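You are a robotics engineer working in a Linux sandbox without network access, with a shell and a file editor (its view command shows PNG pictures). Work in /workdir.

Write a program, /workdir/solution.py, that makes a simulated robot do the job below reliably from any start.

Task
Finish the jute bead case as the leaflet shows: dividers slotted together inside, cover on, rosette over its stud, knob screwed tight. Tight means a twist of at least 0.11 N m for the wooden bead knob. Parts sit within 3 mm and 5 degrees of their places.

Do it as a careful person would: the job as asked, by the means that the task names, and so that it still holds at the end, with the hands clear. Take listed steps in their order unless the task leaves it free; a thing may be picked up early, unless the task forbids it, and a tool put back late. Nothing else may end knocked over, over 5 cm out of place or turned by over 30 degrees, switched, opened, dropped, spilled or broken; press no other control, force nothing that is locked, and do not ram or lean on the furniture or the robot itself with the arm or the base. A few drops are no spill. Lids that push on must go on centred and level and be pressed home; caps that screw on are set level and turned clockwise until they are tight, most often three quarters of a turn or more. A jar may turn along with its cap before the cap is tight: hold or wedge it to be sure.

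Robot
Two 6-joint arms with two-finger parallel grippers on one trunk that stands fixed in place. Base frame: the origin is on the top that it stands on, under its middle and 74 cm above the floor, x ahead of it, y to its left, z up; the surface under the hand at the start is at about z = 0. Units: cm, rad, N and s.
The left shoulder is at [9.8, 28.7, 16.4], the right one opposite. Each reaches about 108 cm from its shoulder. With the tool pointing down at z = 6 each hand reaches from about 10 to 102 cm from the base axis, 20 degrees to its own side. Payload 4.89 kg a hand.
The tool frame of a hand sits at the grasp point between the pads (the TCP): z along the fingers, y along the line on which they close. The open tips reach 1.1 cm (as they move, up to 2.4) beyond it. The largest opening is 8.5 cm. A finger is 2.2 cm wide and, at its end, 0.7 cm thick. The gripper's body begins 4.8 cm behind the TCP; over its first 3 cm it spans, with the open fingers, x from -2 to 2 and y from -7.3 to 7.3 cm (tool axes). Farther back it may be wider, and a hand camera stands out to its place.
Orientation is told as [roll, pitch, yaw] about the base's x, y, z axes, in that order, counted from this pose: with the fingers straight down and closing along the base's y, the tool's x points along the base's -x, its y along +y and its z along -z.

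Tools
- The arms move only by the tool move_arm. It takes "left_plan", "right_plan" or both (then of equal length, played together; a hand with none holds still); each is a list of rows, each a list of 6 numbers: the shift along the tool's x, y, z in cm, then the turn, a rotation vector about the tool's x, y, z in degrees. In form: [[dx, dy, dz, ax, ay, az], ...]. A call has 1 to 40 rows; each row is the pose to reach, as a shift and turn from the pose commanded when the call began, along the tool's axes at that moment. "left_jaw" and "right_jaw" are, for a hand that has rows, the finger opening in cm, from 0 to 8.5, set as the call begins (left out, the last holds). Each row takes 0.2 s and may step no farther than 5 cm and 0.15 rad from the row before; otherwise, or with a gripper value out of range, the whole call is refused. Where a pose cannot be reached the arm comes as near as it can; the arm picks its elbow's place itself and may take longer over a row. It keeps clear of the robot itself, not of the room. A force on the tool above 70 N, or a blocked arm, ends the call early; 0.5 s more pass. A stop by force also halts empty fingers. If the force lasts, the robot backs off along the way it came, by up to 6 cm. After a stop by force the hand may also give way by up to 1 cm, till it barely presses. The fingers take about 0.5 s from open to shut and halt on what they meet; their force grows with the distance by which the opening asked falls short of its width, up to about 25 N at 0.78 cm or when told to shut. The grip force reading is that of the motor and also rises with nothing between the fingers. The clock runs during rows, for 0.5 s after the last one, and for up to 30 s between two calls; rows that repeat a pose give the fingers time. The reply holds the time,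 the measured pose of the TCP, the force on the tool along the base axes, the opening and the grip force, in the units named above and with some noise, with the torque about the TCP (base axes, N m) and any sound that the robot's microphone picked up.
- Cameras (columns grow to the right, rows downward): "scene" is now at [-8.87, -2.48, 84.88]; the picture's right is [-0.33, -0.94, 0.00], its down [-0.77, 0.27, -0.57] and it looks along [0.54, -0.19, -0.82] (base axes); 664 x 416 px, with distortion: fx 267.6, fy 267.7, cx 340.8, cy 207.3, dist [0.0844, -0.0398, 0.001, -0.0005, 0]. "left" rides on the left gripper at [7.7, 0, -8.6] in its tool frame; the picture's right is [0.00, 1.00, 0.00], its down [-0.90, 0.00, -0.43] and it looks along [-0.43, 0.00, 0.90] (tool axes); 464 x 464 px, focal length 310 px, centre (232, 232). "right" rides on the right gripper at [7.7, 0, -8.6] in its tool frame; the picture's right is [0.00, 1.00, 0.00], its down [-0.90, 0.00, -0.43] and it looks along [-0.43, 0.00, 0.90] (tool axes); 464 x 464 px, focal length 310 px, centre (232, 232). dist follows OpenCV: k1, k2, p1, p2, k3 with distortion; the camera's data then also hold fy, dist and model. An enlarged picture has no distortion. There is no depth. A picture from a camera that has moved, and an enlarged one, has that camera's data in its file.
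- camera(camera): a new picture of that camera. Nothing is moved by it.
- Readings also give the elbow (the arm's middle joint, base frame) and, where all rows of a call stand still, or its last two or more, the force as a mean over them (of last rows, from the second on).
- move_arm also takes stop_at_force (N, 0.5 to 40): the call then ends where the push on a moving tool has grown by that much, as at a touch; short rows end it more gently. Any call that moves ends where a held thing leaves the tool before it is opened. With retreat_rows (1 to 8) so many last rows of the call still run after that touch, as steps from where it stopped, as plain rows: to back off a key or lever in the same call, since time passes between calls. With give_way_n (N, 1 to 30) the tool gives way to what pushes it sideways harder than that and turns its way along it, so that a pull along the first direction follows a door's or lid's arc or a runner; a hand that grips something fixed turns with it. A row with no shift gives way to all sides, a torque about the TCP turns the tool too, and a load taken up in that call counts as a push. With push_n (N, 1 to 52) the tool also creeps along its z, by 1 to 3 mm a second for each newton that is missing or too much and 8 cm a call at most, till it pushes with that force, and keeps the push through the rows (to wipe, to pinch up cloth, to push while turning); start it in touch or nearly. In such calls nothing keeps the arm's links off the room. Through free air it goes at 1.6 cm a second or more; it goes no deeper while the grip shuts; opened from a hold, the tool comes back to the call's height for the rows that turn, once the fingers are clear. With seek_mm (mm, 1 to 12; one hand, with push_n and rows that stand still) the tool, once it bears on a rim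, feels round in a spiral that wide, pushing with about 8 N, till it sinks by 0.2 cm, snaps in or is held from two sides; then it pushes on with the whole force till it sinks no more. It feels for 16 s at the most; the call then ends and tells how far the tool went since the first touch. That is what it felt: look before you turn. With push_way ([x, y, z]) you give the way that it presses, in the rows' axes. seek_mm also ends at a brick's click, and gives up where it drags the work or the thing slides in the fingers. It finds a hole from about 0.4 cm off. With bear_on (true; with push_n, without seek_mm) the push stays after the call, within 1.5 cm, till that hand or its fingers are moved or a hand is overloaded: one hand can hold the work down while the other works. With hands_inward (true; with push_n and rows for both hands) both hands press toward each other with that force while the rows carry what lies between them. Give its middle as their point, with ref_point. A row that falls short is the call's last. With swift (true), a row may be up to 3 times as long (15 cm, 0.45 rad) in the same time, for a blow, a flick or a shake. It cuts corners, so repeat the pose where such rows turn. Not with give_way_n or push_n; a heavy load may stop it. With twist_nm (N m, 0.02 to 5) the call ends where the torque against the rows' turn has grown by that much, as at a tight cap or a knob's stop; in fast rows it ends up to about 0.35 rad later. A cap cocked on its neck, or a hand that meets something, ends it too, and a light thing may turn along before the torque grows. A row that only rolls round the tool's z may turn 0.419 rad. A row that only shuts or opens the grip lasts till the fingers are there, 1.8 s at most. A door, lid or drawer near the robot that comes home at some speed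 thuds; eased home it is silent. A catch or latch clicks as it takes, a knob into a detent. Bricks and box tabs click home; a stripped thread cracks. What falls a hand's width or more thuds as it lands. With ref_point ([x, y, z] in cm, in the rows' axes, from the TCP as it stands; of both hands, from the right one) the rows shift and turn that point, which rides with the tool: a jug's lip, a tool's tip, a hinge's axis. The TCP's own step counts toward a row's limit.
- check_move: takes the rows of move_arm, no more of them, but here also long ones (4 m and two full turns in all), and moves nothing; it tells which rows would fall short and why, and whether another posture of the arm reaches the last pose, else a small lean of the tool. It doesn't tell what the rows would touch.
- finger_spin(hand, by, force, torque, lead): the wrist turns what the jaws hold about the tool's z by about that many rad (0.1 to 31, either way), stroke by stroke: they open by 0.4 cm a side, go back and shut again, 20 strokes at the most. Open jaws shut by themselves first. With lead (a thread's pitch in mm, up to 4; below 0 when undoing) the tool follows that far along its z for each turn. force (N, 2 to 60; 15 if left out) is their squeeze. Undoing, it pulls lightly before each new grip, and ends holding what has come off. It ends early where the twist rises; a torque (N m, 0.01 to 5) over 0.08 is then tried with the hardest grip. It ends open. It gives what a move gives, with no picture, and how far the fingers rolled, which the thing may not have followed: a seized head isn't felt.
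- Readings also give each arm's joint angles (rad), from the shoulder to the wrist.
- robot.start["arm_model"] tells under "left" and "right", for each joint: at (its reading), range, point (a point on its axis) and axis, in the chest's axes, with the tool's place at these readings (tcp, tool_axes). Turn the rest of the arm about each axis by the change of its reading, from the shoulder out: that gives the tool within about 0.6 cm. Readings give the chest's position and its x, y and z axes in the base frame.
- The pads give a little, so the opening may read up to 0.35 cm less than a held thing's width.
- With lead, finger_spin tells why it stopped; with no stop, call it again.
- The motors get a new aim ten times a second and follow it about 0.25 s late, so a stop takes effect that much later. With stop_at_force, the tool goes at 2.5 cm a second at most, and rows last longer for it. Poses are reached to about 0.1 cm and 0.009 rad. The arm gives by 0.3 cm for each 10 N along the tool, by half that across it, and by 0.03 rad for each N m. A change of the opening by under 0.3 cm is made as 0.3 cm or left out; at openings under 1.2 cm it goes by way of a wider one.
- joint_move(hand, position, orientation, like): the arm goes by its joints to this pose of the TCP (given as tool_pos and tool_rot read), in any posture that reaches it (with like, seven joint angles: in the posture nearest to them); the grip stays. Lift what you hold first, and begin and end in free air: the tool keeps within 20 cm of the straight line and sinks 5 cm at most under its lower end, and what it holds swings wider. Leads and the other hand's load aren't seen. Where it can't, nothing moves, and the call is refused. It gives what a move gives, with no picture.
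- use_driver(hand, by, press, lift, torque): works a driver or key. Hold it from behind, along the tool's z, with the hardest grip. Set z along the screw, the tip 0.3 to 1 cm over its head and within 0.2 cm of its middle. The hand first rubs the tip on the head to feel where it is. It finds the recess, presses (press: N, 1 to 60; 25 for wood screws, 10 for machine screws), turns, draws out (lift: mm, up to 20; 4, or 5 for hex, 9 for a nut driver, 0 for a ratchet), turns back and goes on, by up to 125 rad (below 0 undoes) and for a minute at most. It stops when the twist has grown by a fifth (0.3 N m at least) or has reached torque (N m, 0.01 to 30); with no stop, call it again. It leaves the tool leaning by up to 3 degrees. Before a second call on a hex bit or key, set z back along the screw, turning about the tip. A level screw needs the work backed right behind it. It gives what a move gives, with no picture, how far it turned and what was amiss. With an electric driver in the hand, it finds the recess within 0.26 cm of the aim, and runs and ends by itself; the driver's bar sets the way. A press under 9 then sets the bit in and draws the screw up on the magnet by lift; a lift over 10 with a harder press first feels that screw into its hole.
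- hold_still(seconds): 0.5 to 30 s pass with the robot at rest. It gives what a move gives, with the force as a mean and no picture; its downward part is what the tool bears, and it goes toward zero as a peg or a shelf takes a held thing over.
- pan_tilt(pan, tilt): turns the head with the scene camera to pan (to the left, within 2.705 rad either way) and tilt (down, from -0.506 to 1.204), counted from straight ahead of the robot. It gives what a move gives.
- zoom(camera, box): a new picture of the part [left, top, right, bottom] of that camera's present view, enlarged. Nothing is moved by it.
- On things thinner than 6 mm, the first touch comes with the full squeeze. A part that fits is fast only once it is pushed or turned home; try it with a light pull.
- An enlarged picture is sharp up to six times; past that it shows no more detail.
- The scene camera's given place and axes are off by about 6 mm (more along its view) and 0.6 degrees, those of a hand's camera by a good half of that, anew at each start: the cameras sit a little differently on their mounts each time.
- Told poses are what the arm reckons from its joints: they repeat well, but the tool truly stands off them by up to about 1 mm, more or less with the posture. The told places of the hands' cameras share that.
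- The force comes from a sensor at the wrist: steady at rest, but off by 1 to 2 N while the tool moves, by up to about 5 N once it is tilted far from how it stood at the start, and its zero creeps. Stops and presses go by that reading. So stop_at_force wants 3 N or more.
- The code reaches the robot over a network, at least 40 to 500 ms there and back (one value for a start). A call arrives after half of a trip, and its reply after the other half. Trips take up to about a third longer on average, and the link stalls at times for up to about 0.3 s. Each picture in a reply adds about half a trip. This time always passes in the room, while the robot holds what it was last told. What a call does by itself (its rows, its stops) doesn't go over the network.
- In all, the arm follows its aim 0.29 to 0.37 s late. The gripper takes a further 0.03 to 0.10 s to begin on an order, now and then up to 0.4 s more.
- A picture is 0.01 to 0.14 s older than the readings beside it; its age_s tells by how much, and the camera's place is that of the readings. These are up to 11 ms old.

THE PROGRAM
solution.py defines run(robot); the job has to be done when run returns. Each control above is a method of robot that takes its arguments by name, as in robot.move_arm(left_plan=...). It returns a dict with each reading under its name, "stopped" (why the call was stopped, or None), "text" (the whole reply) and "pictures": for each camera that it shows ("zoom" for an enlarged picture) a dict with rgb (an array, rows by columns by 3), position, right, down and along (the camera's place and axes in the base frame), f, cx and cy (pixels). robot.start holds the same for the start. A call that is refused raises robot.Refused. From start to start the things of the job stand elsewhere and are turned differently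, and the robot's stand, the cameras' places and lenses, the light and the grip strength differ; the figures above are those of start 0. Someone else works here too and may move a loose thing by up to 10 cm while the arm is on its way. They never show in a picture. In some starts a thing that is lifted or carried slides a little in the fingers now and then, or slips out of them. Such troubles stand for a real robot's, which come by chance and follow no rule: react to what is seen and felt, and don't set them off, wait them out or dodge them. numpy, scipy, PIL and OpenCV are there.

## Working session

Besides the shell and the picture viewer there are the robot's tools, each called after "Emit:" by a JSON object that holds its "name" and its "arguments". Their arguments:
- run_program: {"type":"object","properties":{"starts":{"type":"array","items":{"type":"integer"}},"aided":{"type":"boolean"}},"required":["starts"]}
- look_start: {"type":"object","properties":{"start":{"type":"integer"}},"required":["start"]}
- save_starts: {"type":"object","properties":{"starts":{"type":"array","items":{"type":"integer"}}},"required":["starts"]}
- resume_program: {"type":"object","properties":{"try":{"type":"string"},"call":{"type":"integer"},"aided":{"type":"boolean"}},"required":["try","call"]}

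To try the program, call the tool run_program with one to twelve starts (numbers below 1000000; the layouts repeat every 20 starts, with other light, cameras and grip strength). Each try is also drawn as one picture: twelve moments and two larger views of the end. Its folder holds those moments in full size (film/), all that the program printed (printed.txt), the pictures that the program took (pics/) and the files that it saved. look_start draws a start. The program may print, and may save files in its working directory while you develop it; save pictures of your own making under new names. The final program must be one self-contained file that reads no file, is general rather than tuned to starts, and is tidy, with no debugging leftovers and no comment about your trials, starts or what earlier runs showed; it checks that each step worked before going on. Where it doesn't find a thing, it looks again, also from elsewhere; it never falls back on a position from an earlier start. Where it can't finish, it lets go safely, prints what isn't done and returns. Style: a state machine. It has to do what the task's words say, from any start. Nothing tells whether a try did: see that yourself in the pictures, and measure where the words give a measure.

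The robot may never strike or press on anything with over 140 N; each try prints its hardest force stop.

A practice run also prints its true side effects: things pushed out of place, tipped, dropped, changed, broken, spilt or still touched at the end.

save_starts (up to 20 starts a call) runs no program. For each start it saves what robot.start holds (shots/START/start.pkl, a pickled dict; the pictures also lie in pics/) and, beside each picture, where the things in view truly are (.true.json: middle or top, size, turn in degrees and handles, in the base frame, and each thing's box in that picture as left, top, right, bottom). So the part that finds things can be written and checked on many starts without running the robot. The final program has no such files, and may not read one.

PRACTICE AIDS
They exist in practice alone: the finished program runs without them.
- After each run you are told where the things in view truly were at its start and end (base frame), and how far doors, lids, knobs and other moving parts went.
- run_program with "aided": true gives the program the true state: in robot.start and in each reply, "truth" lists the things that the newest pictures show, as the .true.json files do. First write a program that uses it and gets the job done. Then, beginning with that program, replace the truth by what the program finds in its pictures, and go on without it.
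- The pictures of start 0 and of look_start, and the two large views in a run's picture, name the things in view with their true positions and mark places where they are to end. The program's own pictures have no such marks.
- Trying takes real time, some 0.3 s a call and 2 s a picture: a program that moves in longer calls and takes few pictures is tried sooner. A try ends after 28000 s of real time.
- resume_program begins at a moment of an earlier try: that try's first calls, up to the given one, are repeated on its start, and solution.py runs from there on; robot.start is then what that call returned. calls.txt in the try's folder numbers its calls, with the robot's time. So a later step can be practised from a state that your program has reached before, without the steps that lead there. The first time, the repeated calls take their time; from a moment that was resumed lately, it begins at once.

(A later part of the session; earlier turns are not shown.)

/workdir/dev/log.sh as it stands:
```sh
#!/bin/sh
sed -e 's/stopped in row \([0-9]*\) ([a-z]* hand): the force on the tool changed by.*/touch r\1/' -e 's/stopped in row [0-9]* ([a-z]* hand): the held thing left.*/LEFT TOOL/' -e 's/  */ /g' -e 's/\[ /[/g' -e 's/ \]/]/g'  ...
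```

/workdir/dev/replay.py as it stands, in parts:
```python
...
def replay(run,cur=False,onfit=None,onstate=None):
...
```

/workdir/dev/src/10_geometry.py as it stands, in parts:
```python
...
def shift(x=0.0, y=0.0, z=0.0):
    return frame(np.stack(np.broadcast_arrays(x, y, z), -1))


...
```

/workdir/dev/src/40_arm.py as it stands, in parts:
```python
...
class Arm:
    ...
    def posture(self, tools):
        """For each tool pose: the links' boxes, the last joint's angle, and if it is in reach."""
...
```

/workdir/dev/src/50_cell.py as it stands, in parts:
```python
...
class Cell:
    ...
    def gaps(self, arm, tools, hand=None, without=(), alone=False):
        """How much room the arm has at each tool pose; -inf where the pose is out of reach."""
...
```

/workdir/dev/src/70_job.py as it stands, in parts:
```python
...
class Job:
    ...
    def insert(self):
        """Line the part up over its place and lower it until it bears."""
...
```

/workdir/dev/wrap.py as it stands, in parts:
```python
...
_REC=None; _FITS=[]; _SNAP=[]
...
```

```bash
cd /workdir; dev/log.sh runs/016_start2 | tail -8; echo; dev/log.sh runs/016_start8 | grep -v 'sup.* long\|sup.* short\|long x\|short x\|divider sits\|touch r2' | tail -32
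```

```text
The long divider sits 0.1 mm and 0.5 degrees from its place.
[find]  #66 f12 spot [69] long x2 sup 0.72 [51 46]/[69 66] sc 69 [32.43 14.58 2.81] tilt 0.1 yaw 179.8 ERR [-0.07 0.08 0.01] T 0 yaw 0
[reach] [close]  #69 f13 close long x1 sup 0.89 [50]/[56] sc 37 [32.42 14.49 2.81] tilt 0.1 yaw 179.8 ERR [-0.08 -0.01 0.01] T 0 yaw 0
[carry_over] [align] Setback: the other hand can't get a view of the long divider
[carry_over] [align] Setback: the other hand can't get a view of the long divider
[carry_over] [align] Setback: the other hand can't get a view of the long divider
[carry_over] [align] Setback: the other hand can't get a view of the long divider
[give_up] Not done: long divider, short divider, short divider, short divider, cover, rosette, knob

 #34 f5 spot [35, 30, 18, 15] rosette x2 sup 0.59 [0 51]/[0 85] sc 36 [20.74 -37.76 1.92] tilt 13.4 yaw -1.0 ERR [0.04 0.44 0.82] T 17 yaw 170
 #34 f6 spot [33, 20] knob x2 sup 0.68 [0 45]/[0 66] sc 33 [19.23 -19.59 1.51] tilt 79.2 yaw 49.8 ERR [0.03 0.11 0.41] T 90 yaw 82
[find]  #166 f32 spot [125, 74, 68] cover x2 sup 0.53 [114 122]/[229 216] sc 125 [36.48 -20.37 3.31] tilt 0.4 yaw 116.7 ERR [-0.02 0.03 0.11] T 0 yaw -63
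[reach] [close]  #169 f33 close cover x1 sup 0.58 [115]/[198] sc 62 [36.5 -20.38 3.31] tilt 0.4 yaw 116.7 ERR [0. 0.02 0.11] T 0 yaw -63
[carry_over] [align]  #181 f35 measure cover x2 sup 0.54 [84 82]/[155 151] sc 81 [32.44 0.48 9.79] tilt 1.8 yaw 89.6 ERR [-0.06 -0.02 -0.01] T 0 yaw -90
[insert]  #184 right [32.49, 0.55, 9.78] F [-0.7, -0.7, 0.3] w 3.25 touch r9
Setback: the cover stuck 0.4 cm over its place
[carry_over] [align]  #192 f37 measure cover x2 sup 0.53 [75 84]/[163 138] sc 74 [32.48 0.53 9.68] tilt 4.7 yaw 89.6 ERR [-0.02 0.03 -0.22] T 3 yaw -89
[insert]  #195 right [32.47, 0.52, 9.78] F [-0.6, -0.8, 0.6] w 3.25 touch r10
[release] [check]  #199 f38 check cover x2 sup 0.50 [131 76]/[208 204] sc 91 [32.5 0.75 7.61] tilt 0.2 yaw 90.1 ERR [0.1 0.25 -0.09] T 0 yaw -90
The cover sits 2.3 mm and 0.3 degrees from its place.
[find]  #205 f39 spot [41, 38, 17, 11] rosette x2 sup 0.47 [48 32]/[87 85] sc 41 [20.67 -38.15 1.1] tilt 14.3 yaw -0.4 ERR [-0.03 0.05 -0.] T 17 yaw 170
[reach] [close]  #208 f40 close rosette x1 sup 0.02 [2]/[88] UNSEEN sc -11 [20.65 -38.18 1.1] tilt 14.3 yaw -0.4 ERR [5.25 -3.18 0.6] T 0 yaw 179
Setback: the rosette is no longer where it was seen
[find]  #212 check right hand would fall short: row 5, 6, 7, 8, 9, 10 (row 5: the arm would meet the robot's body; short by 0.4 c
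 #215 f41 spot [21, 19, 13, 11, 9, 8] rosette x2 sup 0.65 [24 11]/[36 17] sc 22 [15.41 -34.9 0.24] tilt 177.7 yaw 27.0 ERR [0.01 0.1 -0.26] T 0 yaw 179
[reach] Setback: no hand can get at the rosette
[find]  #219 check right hand would fall short: row 9, 10, 11 (row 9: the arm would meet the robot's body; short by 0.1 cm and 0.
 #222 f42 spot [42, 40, 20, 10, 5, 5] rosette x2 sup 0.55 [34 42]/[68 71] sc 43 [15.42 -34.92 0.2] tilt 177.6 yaw 27.6 ERR [0.02 0.08 -0.3] T 0 yaw 179
[reach] Setback: no hand can get at the rosette
[find]  #224 check right hand would fall short: row 3, 4, 5, 6, 7, 8, 9 (row 3: the arm would meet the robot's body; short by 0.3
 #228 f43 spot [45, 40, 20, 13, 11, 6] rosette x2 sup 0.52 [45 42]/[85 81] sc 45 [15.41 -34.91 0.5] tilt 1.7 yaw -0.2 ERR [0.01 0.09 -0.] T 0 yaw 179
[reach]  #229 check right hand would fall short: row 15, 16 (row 15: the arm would meet the robot's body; short by 0.5 cm and 0.0 
 #230 check right hand would fall short: row 17 (row 17: the arm would meet the robot's body; short by 1.0 cm and 0.0 rad;
[close]  #233 f44 close rosette x1 sup 0.54 [47]/[88] sc 24 [15.46 -34.94 0.5] tilt 1.7 yaw -0.2 ERR [0.06 0.06 -0.] T 0 yaw 179
[carry_over]  #238 check right hand would fall short: row 13 (row 13: the arm would meet the other arm; short by 0.7 cm and 0.0 rad; no
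 #239 check right hand would fall short: row 13 (row 13: the arm would meet the other arm; short by 5.1 cm and 0.0 rad; no
 #240 check right hand would fall short: row 13 (row 13: the arm would meet the other arm; short by 4.7 cm and 0.0 rad; no
[align]  #247 f45 measure stud x1 sup 0.00 [0]/[0] UNSEEN sc 0 [32.5 0.75 7.61] tilt 0.2 yaw 90.1 ERR [0.1 0.25 -0.09] T 0 yaw -90
 #247 f46 measure rosette x2 sup 0.32 [27 23]/[87 69] UNSEEN sc 14 [32.47 3.16 11.51] tilt 4.6 yaw 60.0 ERR [-0.03 -0.04 0.01] T 37 yaw -125
Setback: the rosette is not seen in the hand
[give_up] Not done: rosette, knob
```

```bash
cd /workdir && python3 dev/replay.py runs/016_start8 38 39 42 44 46 >/dev/null; python3 - <<'E'
import cv2
im=cv2.imread('/workdir/pics/a.png'); print(im.shape)
E
sed -i 's/pickle.load(open(.runs.014_start1.*//' dev/d1.py; cat > dev/d1.py <<'E'
import sys; sys.path.insert(0,'dev')
import replay,numpy as np
N=int(sys.argv[3]); cnt=[0]
def onstate(j,n):
    import sol_rp as m
    if n==sys.argv[2] and len(m._REC.calls)>=N:
        if cnt[0]: raise replay.End
        cnt[0]=1
        c=j.cell; old=c.route
        def route(arm,goal,hand):
            r=old(arm,goal,hand)
            print('route',arm.side,arm.aim[:3,3],goal[:3,3],c.gaps(arm,np.array([arm.aim,goal]),hand),c.gaps(arm,np.array([arm.aim,goal]),hand,alone=True),c.gaps(arm,m.shift(z=np.arange(0,25,3))@arm.aim,hand),arm.posture(np.array([arm.aim,goal]))[1],r is not None,file=sys.stderr)
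            return r
        c.route=route
replay.replay(sys.argv[1],onstate=onstate)
E
python3 dev/d1.py runs/016_start2 align 70 2>&1 | head -9
```

```text
(1392, 1856, 3)
route right [23.34 -8.16 19.98] [40.42 -7.33 20.61] [-0.58  2.  ] [2. 2.] [-0.58 -0.72 -0.5  -0.52 -0.53 -0.55 -0.56 -0.58  1.83] [-0.41 -2.59] False
route right [23.34 -8.16 19.98] [39.41 -9.33 23.12] [-0.58  2.  ] [2. 2.] [-0.58 -0.72 -0.5  -0.52 -0.53 -0.55 -0.56 -0.58  1.83] [-0.41 -2.57] False
route right [23.34 -8.16 19.98] [ 41.25 -10.73  19.9 ] [-0.58  1.81] [2. 2.] [-0.58 -0.72 -0.5  -0.52 -0.53 -0.55 -0.56 -0.58  1.83] [-0.41 -1.69] False
route right [23.34 -8.16 19.98] [ 36.37 -12.59  20.61] [-0.58  2.  ] [2. 2.] [-0.58 -0.72 -0.5  -0.52 -0.53 -0.55 -0.56 -0.58  1.83] [-0.41 -2.  ] False
route right [23.34 -8.16 19.98] [ 36.   -35.71  33.  ] [-0.58  2.  ] [2. 2.] [-0.58 -0.72 -0.5  -0.52 -0.53 -0.55 -0.56 -0.58  1.83] [-0.41 -0.25] False
route right [23.34 -8.16 19.98] [ 43.12 -16.14  15.97] [-0.58  1.81] [2.   1.81] [-0.58 -0.72 -0.5  -0.52 -0.53 -0.55 -0.56 -0.58  1.83] [-0.41  0.62] False
route right [23.34 -8.16 19.98] [ 23.54 -15.04  17.44] [-0.58  1.9 ] [2. 2.] [-0.58 -0.72 -0.5  -0.52 -0.53 -0.55 -0.56 -0.58  1.83] [-0.41  0.48] False
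route right [23.34 -8.16 19.98] [ 42.79 -17.77  15.2 ] [-0.58  2.  ] [2. 2.] [-0.58 -0.72 -0.5  -0.52 -0.53 -0.55 -0.56 -0.58  1.83] [-0.41  1.03] False
route right [23.34 -8.16 19.98] [ 43.88 -10.71  17.44] [-0.58  2.  ] [2. 2.] [-0.58 -0.72 -0.5  -0.52 -0.53 -0.55 -0.56 -0.58  1.83] [-0.41 -2.18] False
```

View /workdir/pics/a.png

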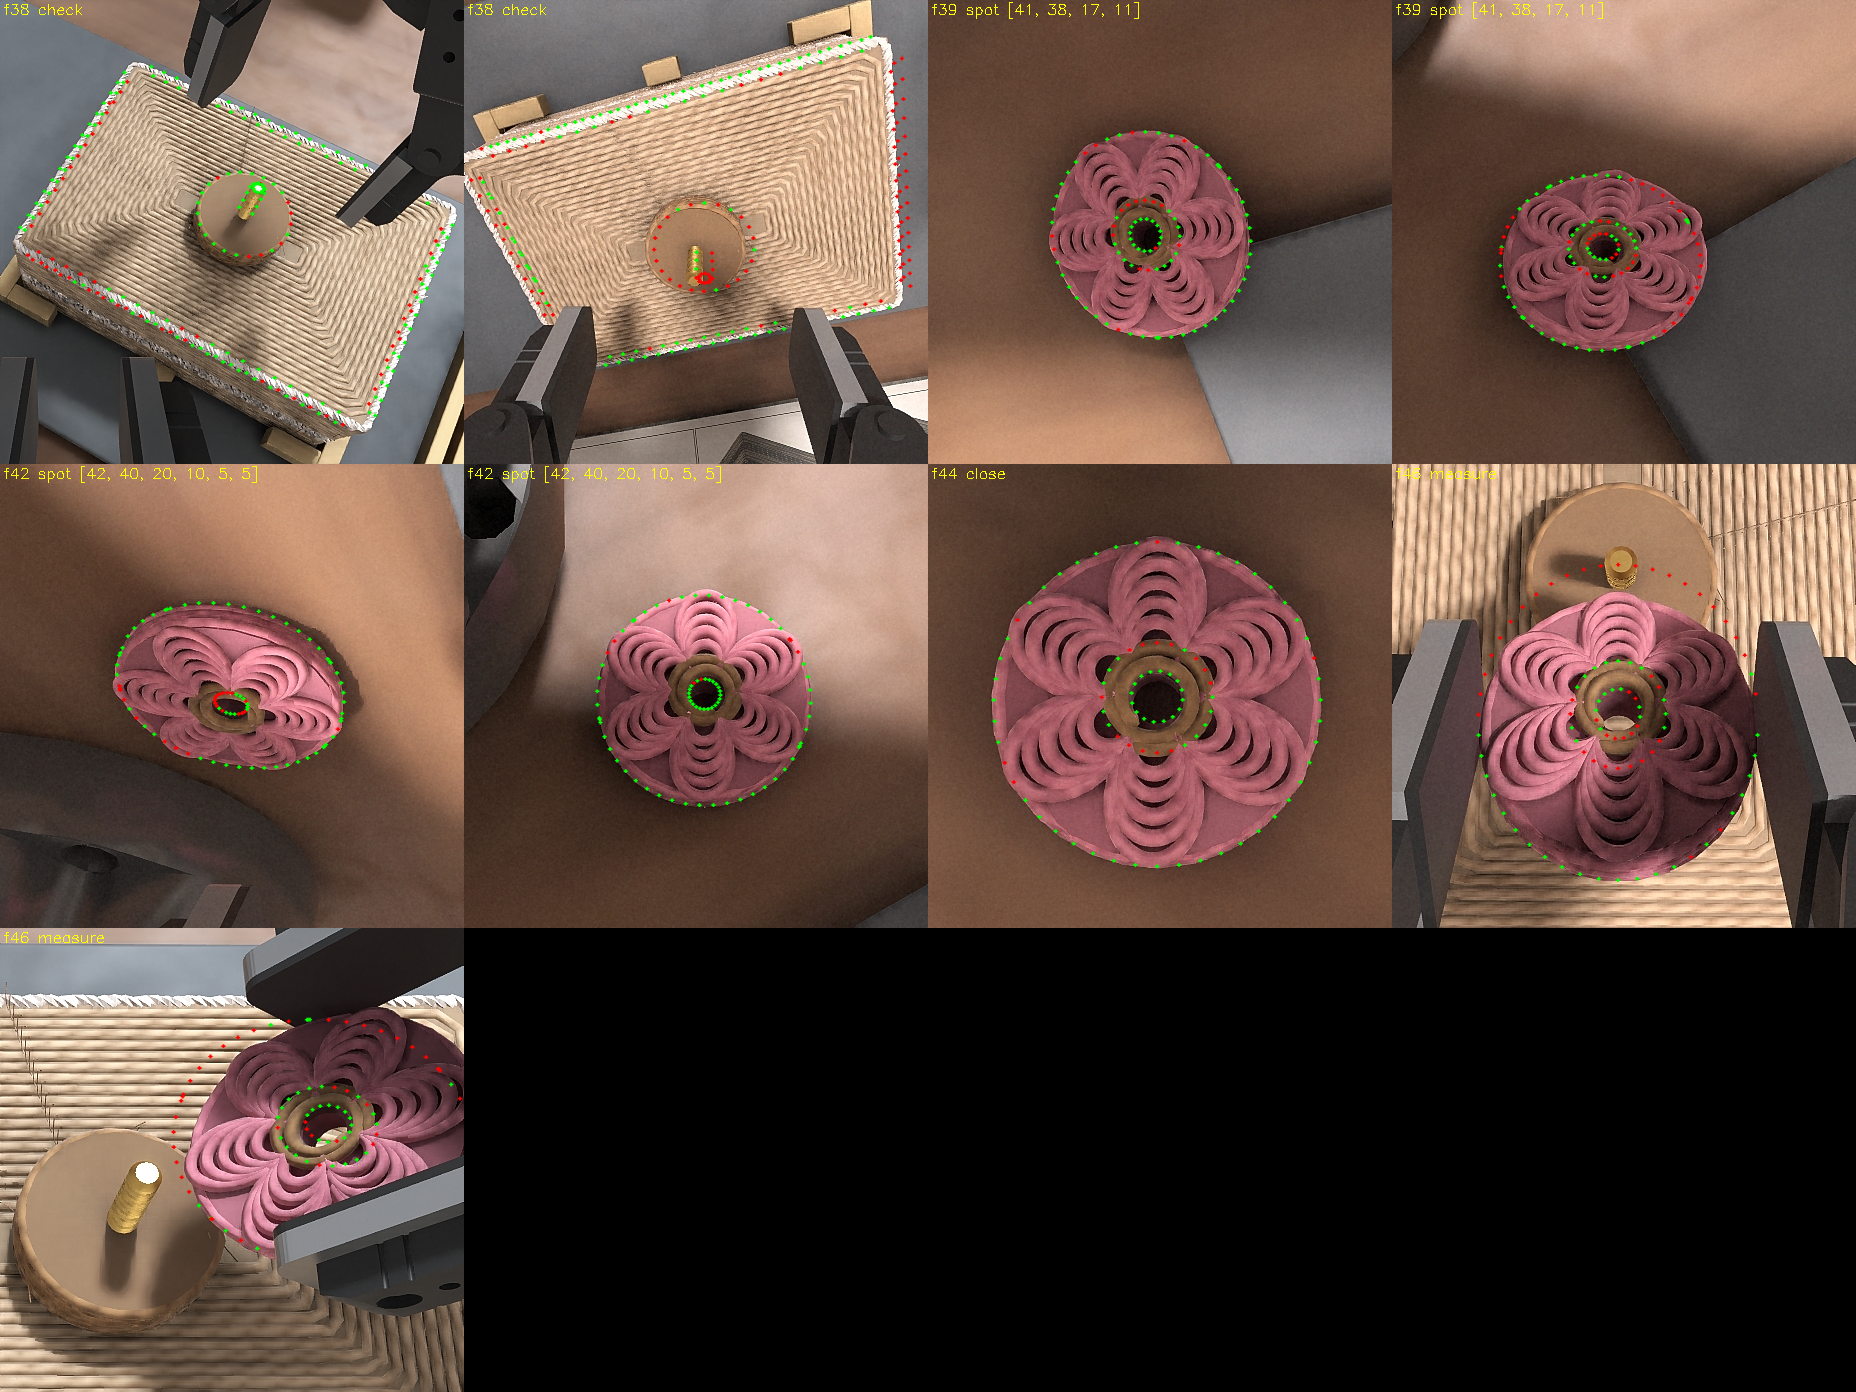

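```bash
cd /workdir && wc -l dev/src/* && cat dev/src/10_geometry.py dev/src/20_vision.py
```

```text
  121 dev/src/10_geometry.py
  343 dev/src/20_vision.py
  208 dev/src/30_parts.py
  197 dev/src/40_arm.py
  169 dev/src/50_cell.py
  161 dev/src/60_search.py
  479 dev/src/70_job.py
 1678 total
"""Finish the jute bead case: dividers, cover, rosette and knob, in the leaflet's order.

Parts are found by fitting edge models to the hand cameras' pictures. A state machine takes
each part through find, grasp, carry, align, insert and check, and goes back to an earlier
state whenever a picture or a reading shows that a step has not worked.

Lengths are in cm. A pose is a 4 x 4 matrix; a box is the matrix that maps the cube
[-1, 1]^3 onto it. Most functions take stacks of them.
"""
import itertools
from collections import Counter
from dataclasses import dataclass, replace

import cv2
import numpy as np
from numpy.linalg import inv, norm
from scipy.ndimage import map_coordinates
from scipy.optimize import least_squares
from scipy.spatial.transform import Rotation

X, Y, Z = np.eye(3)
CUBE = np.array(list(itertools.product((-1.0, 1.0), repeat=3)))


# ------------------------------------------------------------------------------- geometry

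def unit(v):
    return v / np.maximum(norm(v, axis=-1, keepdims=True), 1e-9)


def frame(position=(0, 0, 0), axes=np.eye(3)):
    position, axes = np.asarray(position, float), np.asarray(axes, float)
    pose = np.zeros(np.broadcast_shapes(position.shape[:-1], axes.shape[:-2]) + (4, 4))
    pose[..., :3, :3], pose[..., :3, 3], pose[..., 3, 3] = axes, position, 1
    return pose


def shift(x=0.0, y=0.0, z=0.0):
    return frame(np.stack(np.broadcast_arrays(x, y, z), -1))


def rotation(vector):
    matrices = Rotation.from_rotvec(np.reshape(vector, (-1, 3))).as_matrix()
    return matrices.reshape(np.shape(vector)[:-1] + (3, 3))


def turn(axis, degrees):
    return frame(axes=rotation(np.multiply.outer(np.radians(degrees), axis)))


def from_step(step):
    """The pose that a shift and a rotation vector lead to."""
    return frame(step[..., :3], rotation(step[..., 3:]))


def to_step(pose):
    vector = Rotation.from_matrix(pose[..., :3, :3].reshape(-1, 3, 3)).as_rotvec()
    return np.concatenate([pose[..., :3, 3], vector.reshape(pose.shape[:-2] + (3,))], -1)


def swing(a, b):
    """The rotation vector that turns direction a into direction b the short way."""
    axis = np.cross(a, b)
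    angle = np.arctan2(norm(axis, axis=-1), np.sum(a * b, -1))
    return unit(axis + 1e-8 * X) * angle[..., None]


def degrees_between(a, b):
    return np.degrees(np.arccos(np.clip(np.sum(unit(a) * unit(b), -1), -1, 1)))


def carry(pose, points):
    return points @ np.swapaxes(pose[..., :3, :3], -1, -2) + pose[..., None, :3, 3]


def combos(*ranges):
    return np.array(list(itertools.product(*ranges)), float).T


def box(x, y, z):
    limits = np.sort(np.array([x, y, z], float))
    return frame(limits.mean(1), np.diag(np.diff(limits)[:, 0] / 2))


def beam(a, b, radius):
    """A box round the link from a to b."""
    along = unit(b - a)
    side = unit(np.cross(along, Z + 1e-3 * X))
    half = norm(b - a, axis=-1, keepdims=True) / 2 + radius
    axes = np.stack([along * half, side * radius, np.cross(along, side) * radius], -1)
    return frame((a + b) / 2, axes)


def clearance(movers, obstacles, horizon=2.0):
    """The least gap between each set of boxes (N, K) and the obstacles (J) or (N, J)."""
    def bounds(boxes):
        return boxes[..., :3, 3], np.abs(boxes[..., :3, :3]).sum(-1)

    obstacles = np.broadcast_to(obstacles, (len(movers),) + obstacles.shape[-3:])
    (mid_a, half_a), (mid_b, half_b) = bounds(movers[:, :, None]), bounds(obstacles[:, None])
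    n, k, j = np.nonzero((np.abs(mid_a - mid_b) < half_a + half_b + horizon).all(-1))
    a, b = np.swapaxes(movers[n, k, :3, :3], 1, 2), np.swapaxes(obstacles[n, j, :3, :3], 1, 2)
    crossed = np.cross(a[:, :, None], b[:, None]).reshape(-1, 9, 3)
    axes = unit(np.concatenate([a, b, crossed], 1))
    apart = np.abs(axes @ (movers[n, k, :3, 3:] - obstacles[n, j, :3, 3:]))[..., 0]
    reach = np.abs(axes @ np.swapaxes(np.concatenate([a, b], 1), 1, 2)).sum(-1)
    gaps = np.where(norm(axes, axis=-1) > 0.5, apart - reach, -np.inf).max(1, initial=-np.inf)
    least = np.full(len(movers), horizon, float)
    np.minimum.at(least, n, gaps)
    return least


def ray_depth(origin, rays, solid):
    """How many ray lengths from the origin each ray meets the box; inf where it misses."""
    back = inv(solid)
    start, rays = origin @ back[:3, :3].T + back[:3, 3], rays @ back[:3, :3].T
    rays = np.where(np.abs(rays) < 1e-9, 1e-9, rays)
    middle, half = -start / rays, 1 / np.abs(rays)
    near, far = (middle - half).max(-1), (middle + half).min(-1)
    return np.where((near < far) & (near > 0), near, np.inf)


# --------------------------------------------------------------------------------- vision

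@dataclass(eq=False)
class Shape:
    """What can be seen of a thing, and the room that it takes.

    A row of edges holds a point, the edge's direction, the normals of the two faces that
    meet there, 1 where the edge shows only as part of the outline, and how the colour inside
    that outline differs from the one outside, if that is known. shading tells how much a
    change of brightness counts as an edge beside a change of colour.
    """
    edges: np.ndarray
    boxes: np.ndarray
    shading: float = 1.0
    roughness: float = 0.04  # how closely a found edge has to lie to one of these
    sides: tuple = ()  # the long straight edges, as (a frame with x along it, its length)

    def thinned(self, count):
        return replace(self, edges=self.edges[::max(1, len(self.edges) // count)])

    def landmarks(self, pose):
        """A few points spread over the shape."""
        return carry(pose, self.thinned(9).edges[:, :3])

    @property
    def radius(self):
        return norm(self.edges[:, :3], axis=1).max()

    def showing(self, eyes):
        """Which edges face each of these eyes, given in the shape's own frame."""
        points, first, second = self.edges[:, :3], self.edges[:, 6:9], self.edges[:, 9:12]
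        a = eyes @ first.T > np.sum(points * first, 1)
        b = eyes @ second.T > np.sum(points * second, 1)
        return np.where(self.edges[:, 12] > 0, a ^ b, a | b)


def edge_rows(points, direction, first, second, outline=False):
    columns = np.broadcast_arrays(points, direction, first, second)
    return np.hstack([*columns, np.tile([outline, 0, 0, 0], (len(points), 1))])


def tinted(rows, bright=0, red=0, yellow=0):
    return np.hstack([rows[:, :13], np.tile([bright, red, yellow], (len(rows), 1))])


def line(a, b, first, second, spacing=0.5, outline=False):
    a, b = np.asarray(a, float), np.asarray(b, float)
    count = max(2, round(norm(b - a) / spacing))
    points = a + np.outer((np.arange(count) + 0.5) / count, b - a)
    return edge_rows(points, unit(b - a), first, second, outline)


def rectangle(length, width, z, corner, first=(0, 1), second=(0, 1), outline=False):
    """Four sides without their corners; the faces' normals are given as (outward, upward)."""
    rows = []
    for out, along, far, half in ((X, Y, length, width), (Y, X, width, length)):
        for side in (out, -out):
            middle, span = side * far / 2 + Z * z, along * (half / 2 - corner)
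            rows.append(line(middle - span, middle + span, side * first[0] + Z * first[1],
                             side * second[0] + Z * second[1], 0.7, outline))
    return np.vstack(rows)


def piping(length, width, z, radius):
    """The outlines of a round cord that runs along a rectangle."""
    before, out, after = (turn(Z, np.arange(-45, 226, 30) + d)[:, :2, 0] for d in (-15, 0, 15))
    return np.vstack([rectangle(length + 2 * x, width + 2 * x, z + up, 0.6, a, b, True)
                      for (x, up), a, b in zip(radius * out, before, after)])


def ring(radius, z, first=(0, 1), second=(0, 1), outline=False, count=32):
    """A circle round the z axis, with the faces' normals given as for a rectangle."""
    out = turn(Z, np.arange(count) * 360 / count)[:, :3, 0]
    return edge_rows(out * radius + Z * z, np.cross(Z, out), out * first[0] + Z * first[1],
                     out * second[0] + Z * second[1], outline)


def lathe(profile, spacing=0.2, count=32):
    """The outline of a turned body, whose profile runs from the bottom to the top."""
    profile = np.array(profile, float)
    normals = unit(np.diff(profile, axis=0)[:, ::-1] * (1, -1))
    rows = [ring(*corner, before, after, True, count)
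            for corner, before, after in zip(profile[1:], normals, normals[1:]) if corner[0]]
    for low, high, normal in zip(profile, profile[1:], normals):
        if abs(normal[1]) < 0.95:
            for angle in np.arange(count) * 360 / count:
                before, out, after = turn(Z, angle + np.arange(-1, 2) * 180 / count)[:, :3, 0]
                rows.append(line(out * low[0] + Z * low[1], out * high[0] + Z * high[1],
                                 before * normal[0] + Z * normal[1],
                                 after * normal[0] + Z * normal[1], spacing, True))
    return np.vstack(rows)


class EdgeMap:
    """A picture's edges, with the nearest one for every pixel and direction."""
    BINS = 12

    def __init__(self, colours, shading):
        image = cv2.GaussianBlur(colours * np.float32([shading, 1, 1]), (0, 0), 1.0)
        gx, gy = cv2.Sobel(image, -1, 1, 0) / 8, cv2.Sobel(image, -1, 0, 1) / 8
        xx, xy, yy = (gx * gx).sum(2), (gx * gy).sum(2), (gy * gy).sum(2)
        angle = np.arctan2(2 * xy, xx - yy) / 2
        strength = np.sqrt((xx + yy + np.hypot(xx - yy, 2 * xy)) / 2)
        floor = np.clip(2.5 * np.percentile(strength, 25), 0.006, 0.03)
        dx, dy = (np.int16(np.minimum(strength / floor, 100) * 100 * f(angle))
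                  for f in (np.cos, np.sin))
        v, u = np.nonzero(cv2.Canny(dx, dy, 100, 220, L2gradient=True))
        self.angle = angle[v, u]
        across = np.stack([np.cos(self.angle), np.sin(self.angle)], 1)
        pixels = np.stack([u, v], 1)
        a, b, c = (sample(strength, pixels + k * across) for k in (-1, 0, 1))
        peak = np.clip((a - c) / np.minimum(2 * (a - 2 * b + c), -1e-9), -0.7, 0.7)
        self.points = np.vstack([pixels + across * peak[:, None], [1e4, 1e4]])
        self.weight = np.append(b / (b + 1.5 * floor), 0)
        slopes = np.stack([gx[v, u], gy[v, u]], -1) / np.float32([shading, 1, 1])[:, None]
        self.slopes = np.concatenate([slopes, np.zeros((1, 3, 2))])
        self.nearest = np.empty((self.BINS,) + angle.shape, np.int32)
        self.clutter = np.empty((self.BINS,) + angle.shape, np.float32)
        self.pixels, self.bins = (v, u), []
        for k in range(self.BINS):
            chosen = np.flatnonzero(np.abs(np.cos(self.angle - k * np.pi / self.BINS)) > 0.955)
            empty = np.ones(angle.shape, np.uint8)
            empty[v[chosen], u[chosen]] = 0
            _, labels = cv2.distanceTransformWithLabels(empty, cv2.DIST_L2, 5,
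                                                        labelType=cv2.DIST_LABEL_PIXEL)
            self.nearest[k] = np.append(-1, chosen)[labels]
            self.clutter[k] = cv2.blur(np.float32(1 - empty), (21, 21))
            self.bins.append(chosen)

    def segments(self, shortest=20):
        """The ends of the straight runs of edges."""
        found = [np.zeros((0, 2, 2))]
        for k, chosen in enumerate(self.bins):
            where = tuple(index[chosen] for index in self.pixels)
            mask = np.zeros(self.nearest.shape[1:], np.uint8)
            mask[where] = 1
            labels = cv2.connectedComponents(cv2.dilate(mask, np.ones((2, 2), np.uint8)))[1][where]
            for label in np.flatnonzero(np.bincount(labels) >= shortest):
                points = self.points[chosen[labels == label]]
                middle = points.mean(0)
                along, across = np.linalg.eigh(np.cov(points.T))[1].T[::-1]
                reach = (points - middle) @ along
                bearing = np.arctan2(across[1], across[0]) - k * np.pi / self.BINS
                if np.std((points - middle) @ across) < 2 and abs(np.cos(bearing)) > 0.985:
                    found.append([middle + np.outer([reach.min(), reach.max()], along)])
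        return np.concatenate(found)


def sample(image, pixels):
    """The image's values at these fractional pixels."""
    return map_coordinates(image, pixels.T[::-1], order=1, mode="nearest")


class Shot:
    """A picture with its camera's pose."""

    def __init__(self, picture, mount=np.eye(4), screens=np.zeros((0, 4, 4))):
        axes = np.stack([picture[name] for name in ("right", "down", "along")], 1)
        self.told = frame(picture["position"], Rotation.from_matrix(axes).as_matrix())
        self.camera = self.told @ mount
        self.f, self.centre = picture["f"], np.array([picture["cx"], picture["cy"]]) - 0.5
        self.rgb = np.asarray(picture["rgb"])
        self.size = np.array(self.rgb.shape[1::-1])
        red, green, blue = np.log(self.rgb.astype(np.float32) + 24).transpose(2, 0, 1)
        self.colours = np.dstack([(red + green + blue) / 3, 2 * (red - green),
                                  (red + green) / 2 - blue])
        self.screens, self.maps = screens, {}
        self.squeeze = np.eye(4)  # how a hand deforms the part that is looked for
        self.depth = np.full(self.size[::-1] // 2 + 1, np.inf)

    @property
    def eye(self):
        return self.camera[:3, 3]

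    def edge_map(self, shading):
        if shading not in self.maps:
            self.maps[shading] = EdgeMap(self.colours, shading)
        return self.maps[shading]

    def project(self, points):
        local = (points - self.eye) @ self.camera[:3, :3]
        depth = np.maximum(local[..., 2], 1e-3)
        return local[..., :2] / depth[..., None] * self.f + self.centre, depth

    def rays(self, pixels):
        flat = (pixels - self.centre) / self.f
        return np.concatenate([flat, np.ones_like(flat[..., :1])], -1) @ self.camera[:3, :3].T

    def expect(self, boxes):
        """Note how far each line of sight runs before it meets a known thing or an arm."""
        height, width = self.depth.shape
        rays = self.rays(2.0 * np.dstack(np.meshgrid(np.arange(width), np.arange(height))))
        depth = np.full((height, width), 500, np.float32)
        for solid in np.concatenate([boxes, self.screens]):
            pixels, ahead = self.project(carry(solid, CUBE))
            if ahead.max() < 0.5:
                continue
            if ahead.min() < 0.5:
                pixels = np.array([(0, 0), self.size])
            low = np.clip(pixels.min(0) / 2, 0, (width, height)).astype(int)
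            high = np.clip(pixels.max(0) / 2 + 2, 0, (width, height)).astype(int)
            part = np.s_[low[1]:high[1], low[0]:high[0]]
            depth[part] = np.minimum(depth[part], ray_depth(self.eye, rays[part], solid))
        self.depth = cv2.erode(depth, np.ones((3, 3), np.uint8))
        return self

    def sees(self, points):
        pixels, depth = self.project(points)
        inside = ((pixels > 2) & (pixels < self.size - 3)).all(-1)
        u, v = np.moveaxis(np.where(inside[..., None], pixels / 2 + 0.5, 0).astype(int), -1, 0)
        return inside & (depth < self.depth[v, u] + 0.5)

    def match(self, shape, poses, blur):
        """Pair the edges that would show at each pose with the nearest ones in the picture.

        Gives, for each pair: the pose's index, the edge's point, the direction across it,
        the gap that way in cm, how well it is matched, and how well it would be by chance.
        """
        poses = self.squeeze @ poses
        n, s = np.nonzero(shape.showing((inv(poses) @ self.camera[:, 3])[:, :3]))
        axes = poses[n, :3, :3]
        points = np.einsum("kij,kj->ki", axes, shape.edges[s, :3]) + poses[n, :3, 3]
        seen = self.sees(points)
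        n, points, axes, rows = n[seen], points[seen], axes[seen], shape.edges[s[seen]]
        direction = unit(np.einsum("kij,kj->ki", axes, rows[:, 3:6]))
        across = np.cross(unit(points - self.eye), direction)
        length = norm(across, axis=1)
        across = unit(across)
        pixels, depth = self.project(points)
        normal = unit(across @ self.camera[:3, :2])
        edges = self.edge_map(shape.shading)
        k = np.rint(np.arctan2(normal[:, 1], normal[:, 0]) / np.pi * edges.BINS).astype(int)
        where = (k % edges.BINS, *np.rint(pixels.T[::-1]).astype(int))
        nearest = edges.nearest[where]
        offset = edges.points[nearest] - pixels
        gap = np.sum(offset * normal, 1)
        slack = np.maximum(blur * self.f / depth, 0.8)
        miss = gap ** 2 + np.maximum(np.sum(offset ** 2, 1) - gap ** 2 - 1, 0) / 4
        quality = edges.weight[nearest] / (1 + miss / slack ** 2 / 2) ** 2
        if rows[:, 13:].any():
            outward = np.einsum("kij,kj,ki->k", axes, rows[:, 6:9] + rows[:, 9:12], across)
            change = np.einsum("kc,kcd,kd->k", rows[:, 13:], edges.slopes[nearest], normal)
            quality[outward * change > 0] = 0
        chance = 0.7 * (1 - np.exp(-2 * slack * edges.clutter[where]))
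        return (n, carry(inv(self.squeeze), points), across @ self.squeeze[:3, :3],
                gap * depth / self.f, quality * length, chance * length, length)


@dataclass
class Fit:
    pose: np.ndarray
    score: float
    found: np.ndarray  # edge points, in each shot
    expected: np.ndarray
    information: np.ndarray

    @property
    def support(self):
        return self.found.sum() / max(self.expected.sum(), 15)

    @property
    def seen(self):
        """Enough of the edges are found, and no shot speaks against the pose."""
        return self.support > 0.36 and np.all(self.found + 3 > 0.3 * self.expected)


def evidence(shape, shots, poses, blur):
    """For each shot and pose: the score, and how many edge points are found and expected."""
    totals = np.zeros((3, len(shots), len(poses)))
    for (i, shot), start in itertools.product(enumerate(shots), range(0, len(poses), 1000)):
        n, *_, quality, chance, length = shot.match(shape, poses[start:start + 1000], blur)
        for total, value in zip(totals, (quality - chance / 2 - 0.15 * length, quality, length)):
            total[i] += np.bincount(n + start, value, len(poses))
    return totals


def scores(shape, shots, poses, blur):
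    return evidence(shape, shots, poses, blur)[0].sum(0)


def leeway(shifts, degrees, axes=np.eye(3)):
    """How far a pose may lie from a guess, along and about these axes of the base frame."""
    spread = np.concatenate([np.broadcast_to(shifts, 3), np.radians(np.broadcast_to(degrees, 3))])
    return np.kron(np.eye(2), axes) * spread


def nudged(poses, steps):
    """The poses shifted, and turned about their own origins, along the base frame's axes."""
    return frame(poses[..., :3, 3] + steps[..., :3], rotation(steps[..., 3:]) @ poses[..., :3, :3])


def difference(poses, others):
    """The steps that nudge the poses onto the others."""
    return to_step(frame(others[..., :3, 3] - poses[..., :3, 3],
                         others[..., :3, :3] @ np.swapaxes(poses[..., :3, :3], -1, -2)))


def settle(shape, shots, poses, anchors, play, blur):
    """One Gauss-Newton step for each pose, tied to its anchor by the leeway."""
    stiffness = np.zeros((len(poses), 6, 6))
    pull = np.zeros((len(poses), 6))
    for shot in shots:
        n, points, across, gap, quality, _, _ = shot.match(shape, poses, blur)
        rows = np.hstack([across, np.cross(points - poses[n, :3, 3], across)])
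        weighted = rows * (quality / (2 * blur + 0.05) ** 2)[:, None]
        limits = np.searchsorted(n, range(len(poses) + 1))
        for i, (low, high) in enumerate(zip(limits, limits[1:])):
            stiffness[i] += weighted[low:high].T @ rows[low:high]
            pull[i] += weighted[low:high].T @ gap[low:high]
    prior = inv(play @ play.T)
    pull += difference(poses, anchors) @ prior
    return nudged(poses, np.linalg.solve(stiffness + prior, pull[..., None])[..., 0]), stiffness


def best_fits(shape, shots, seeds, play, blur, keep=40, anchor=None):
    """Fit the shape from the most promising seeds; the best fit comes first."""
    if not len(seeds):
        return []
    poses = seeds[np.argsort(-scores(shape, shots, seeds, blur))[:keep]]
    anchors = poses if anchor is None else anchor
    for blur in np.repeat(np.geomspace(blur, shape.roughness, 4), 3):
        poses, stiffness = settle(shape, shots, poses, anchors, play, blur)
    score, found, expected = evidence(shape, shots, poses, shape.roughness)
    fits = map(Fit, poses, score.sum(0), found.T, expected.T, stiffness)
    return sorted(fits, key=lambda fit: -fit.score)


def scatter(poses, play, count):
    """Poses strewn about the given ones, most of them close by."""
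    steps = np.random.default_rng(0).normal(size=(count, 6)) * np.linspace(0, 1.2, count)[:, None]
    return nudged(np.reshape(poses, (-1, 1, 4, 4)), steps @ play.T).reshape(-1, 4, 4)


def fit_near(shape, shots, guess, play, tries=600):
    """The best fit within about the leeway of the guess."""
    blur = np.clip(0.2 * norm(play[:3], 2), 0.07, 0.25)
    best = best_fits(shape, shots, scatter(guess, play, tries), play, blur, 24, guess)[0]
    for trust in (0.003, 0.02):
        doubt = np.linalg.cholesky(inv(trust * best.information + inv(play @ play.T)))
        again = best_fits(shape, shots, scatter(best.pose, doubt, tries // 2), play, 0.07, 16, guess)
        best = max(best, again[0], key=lambda fit: fit.score)
    return best
```

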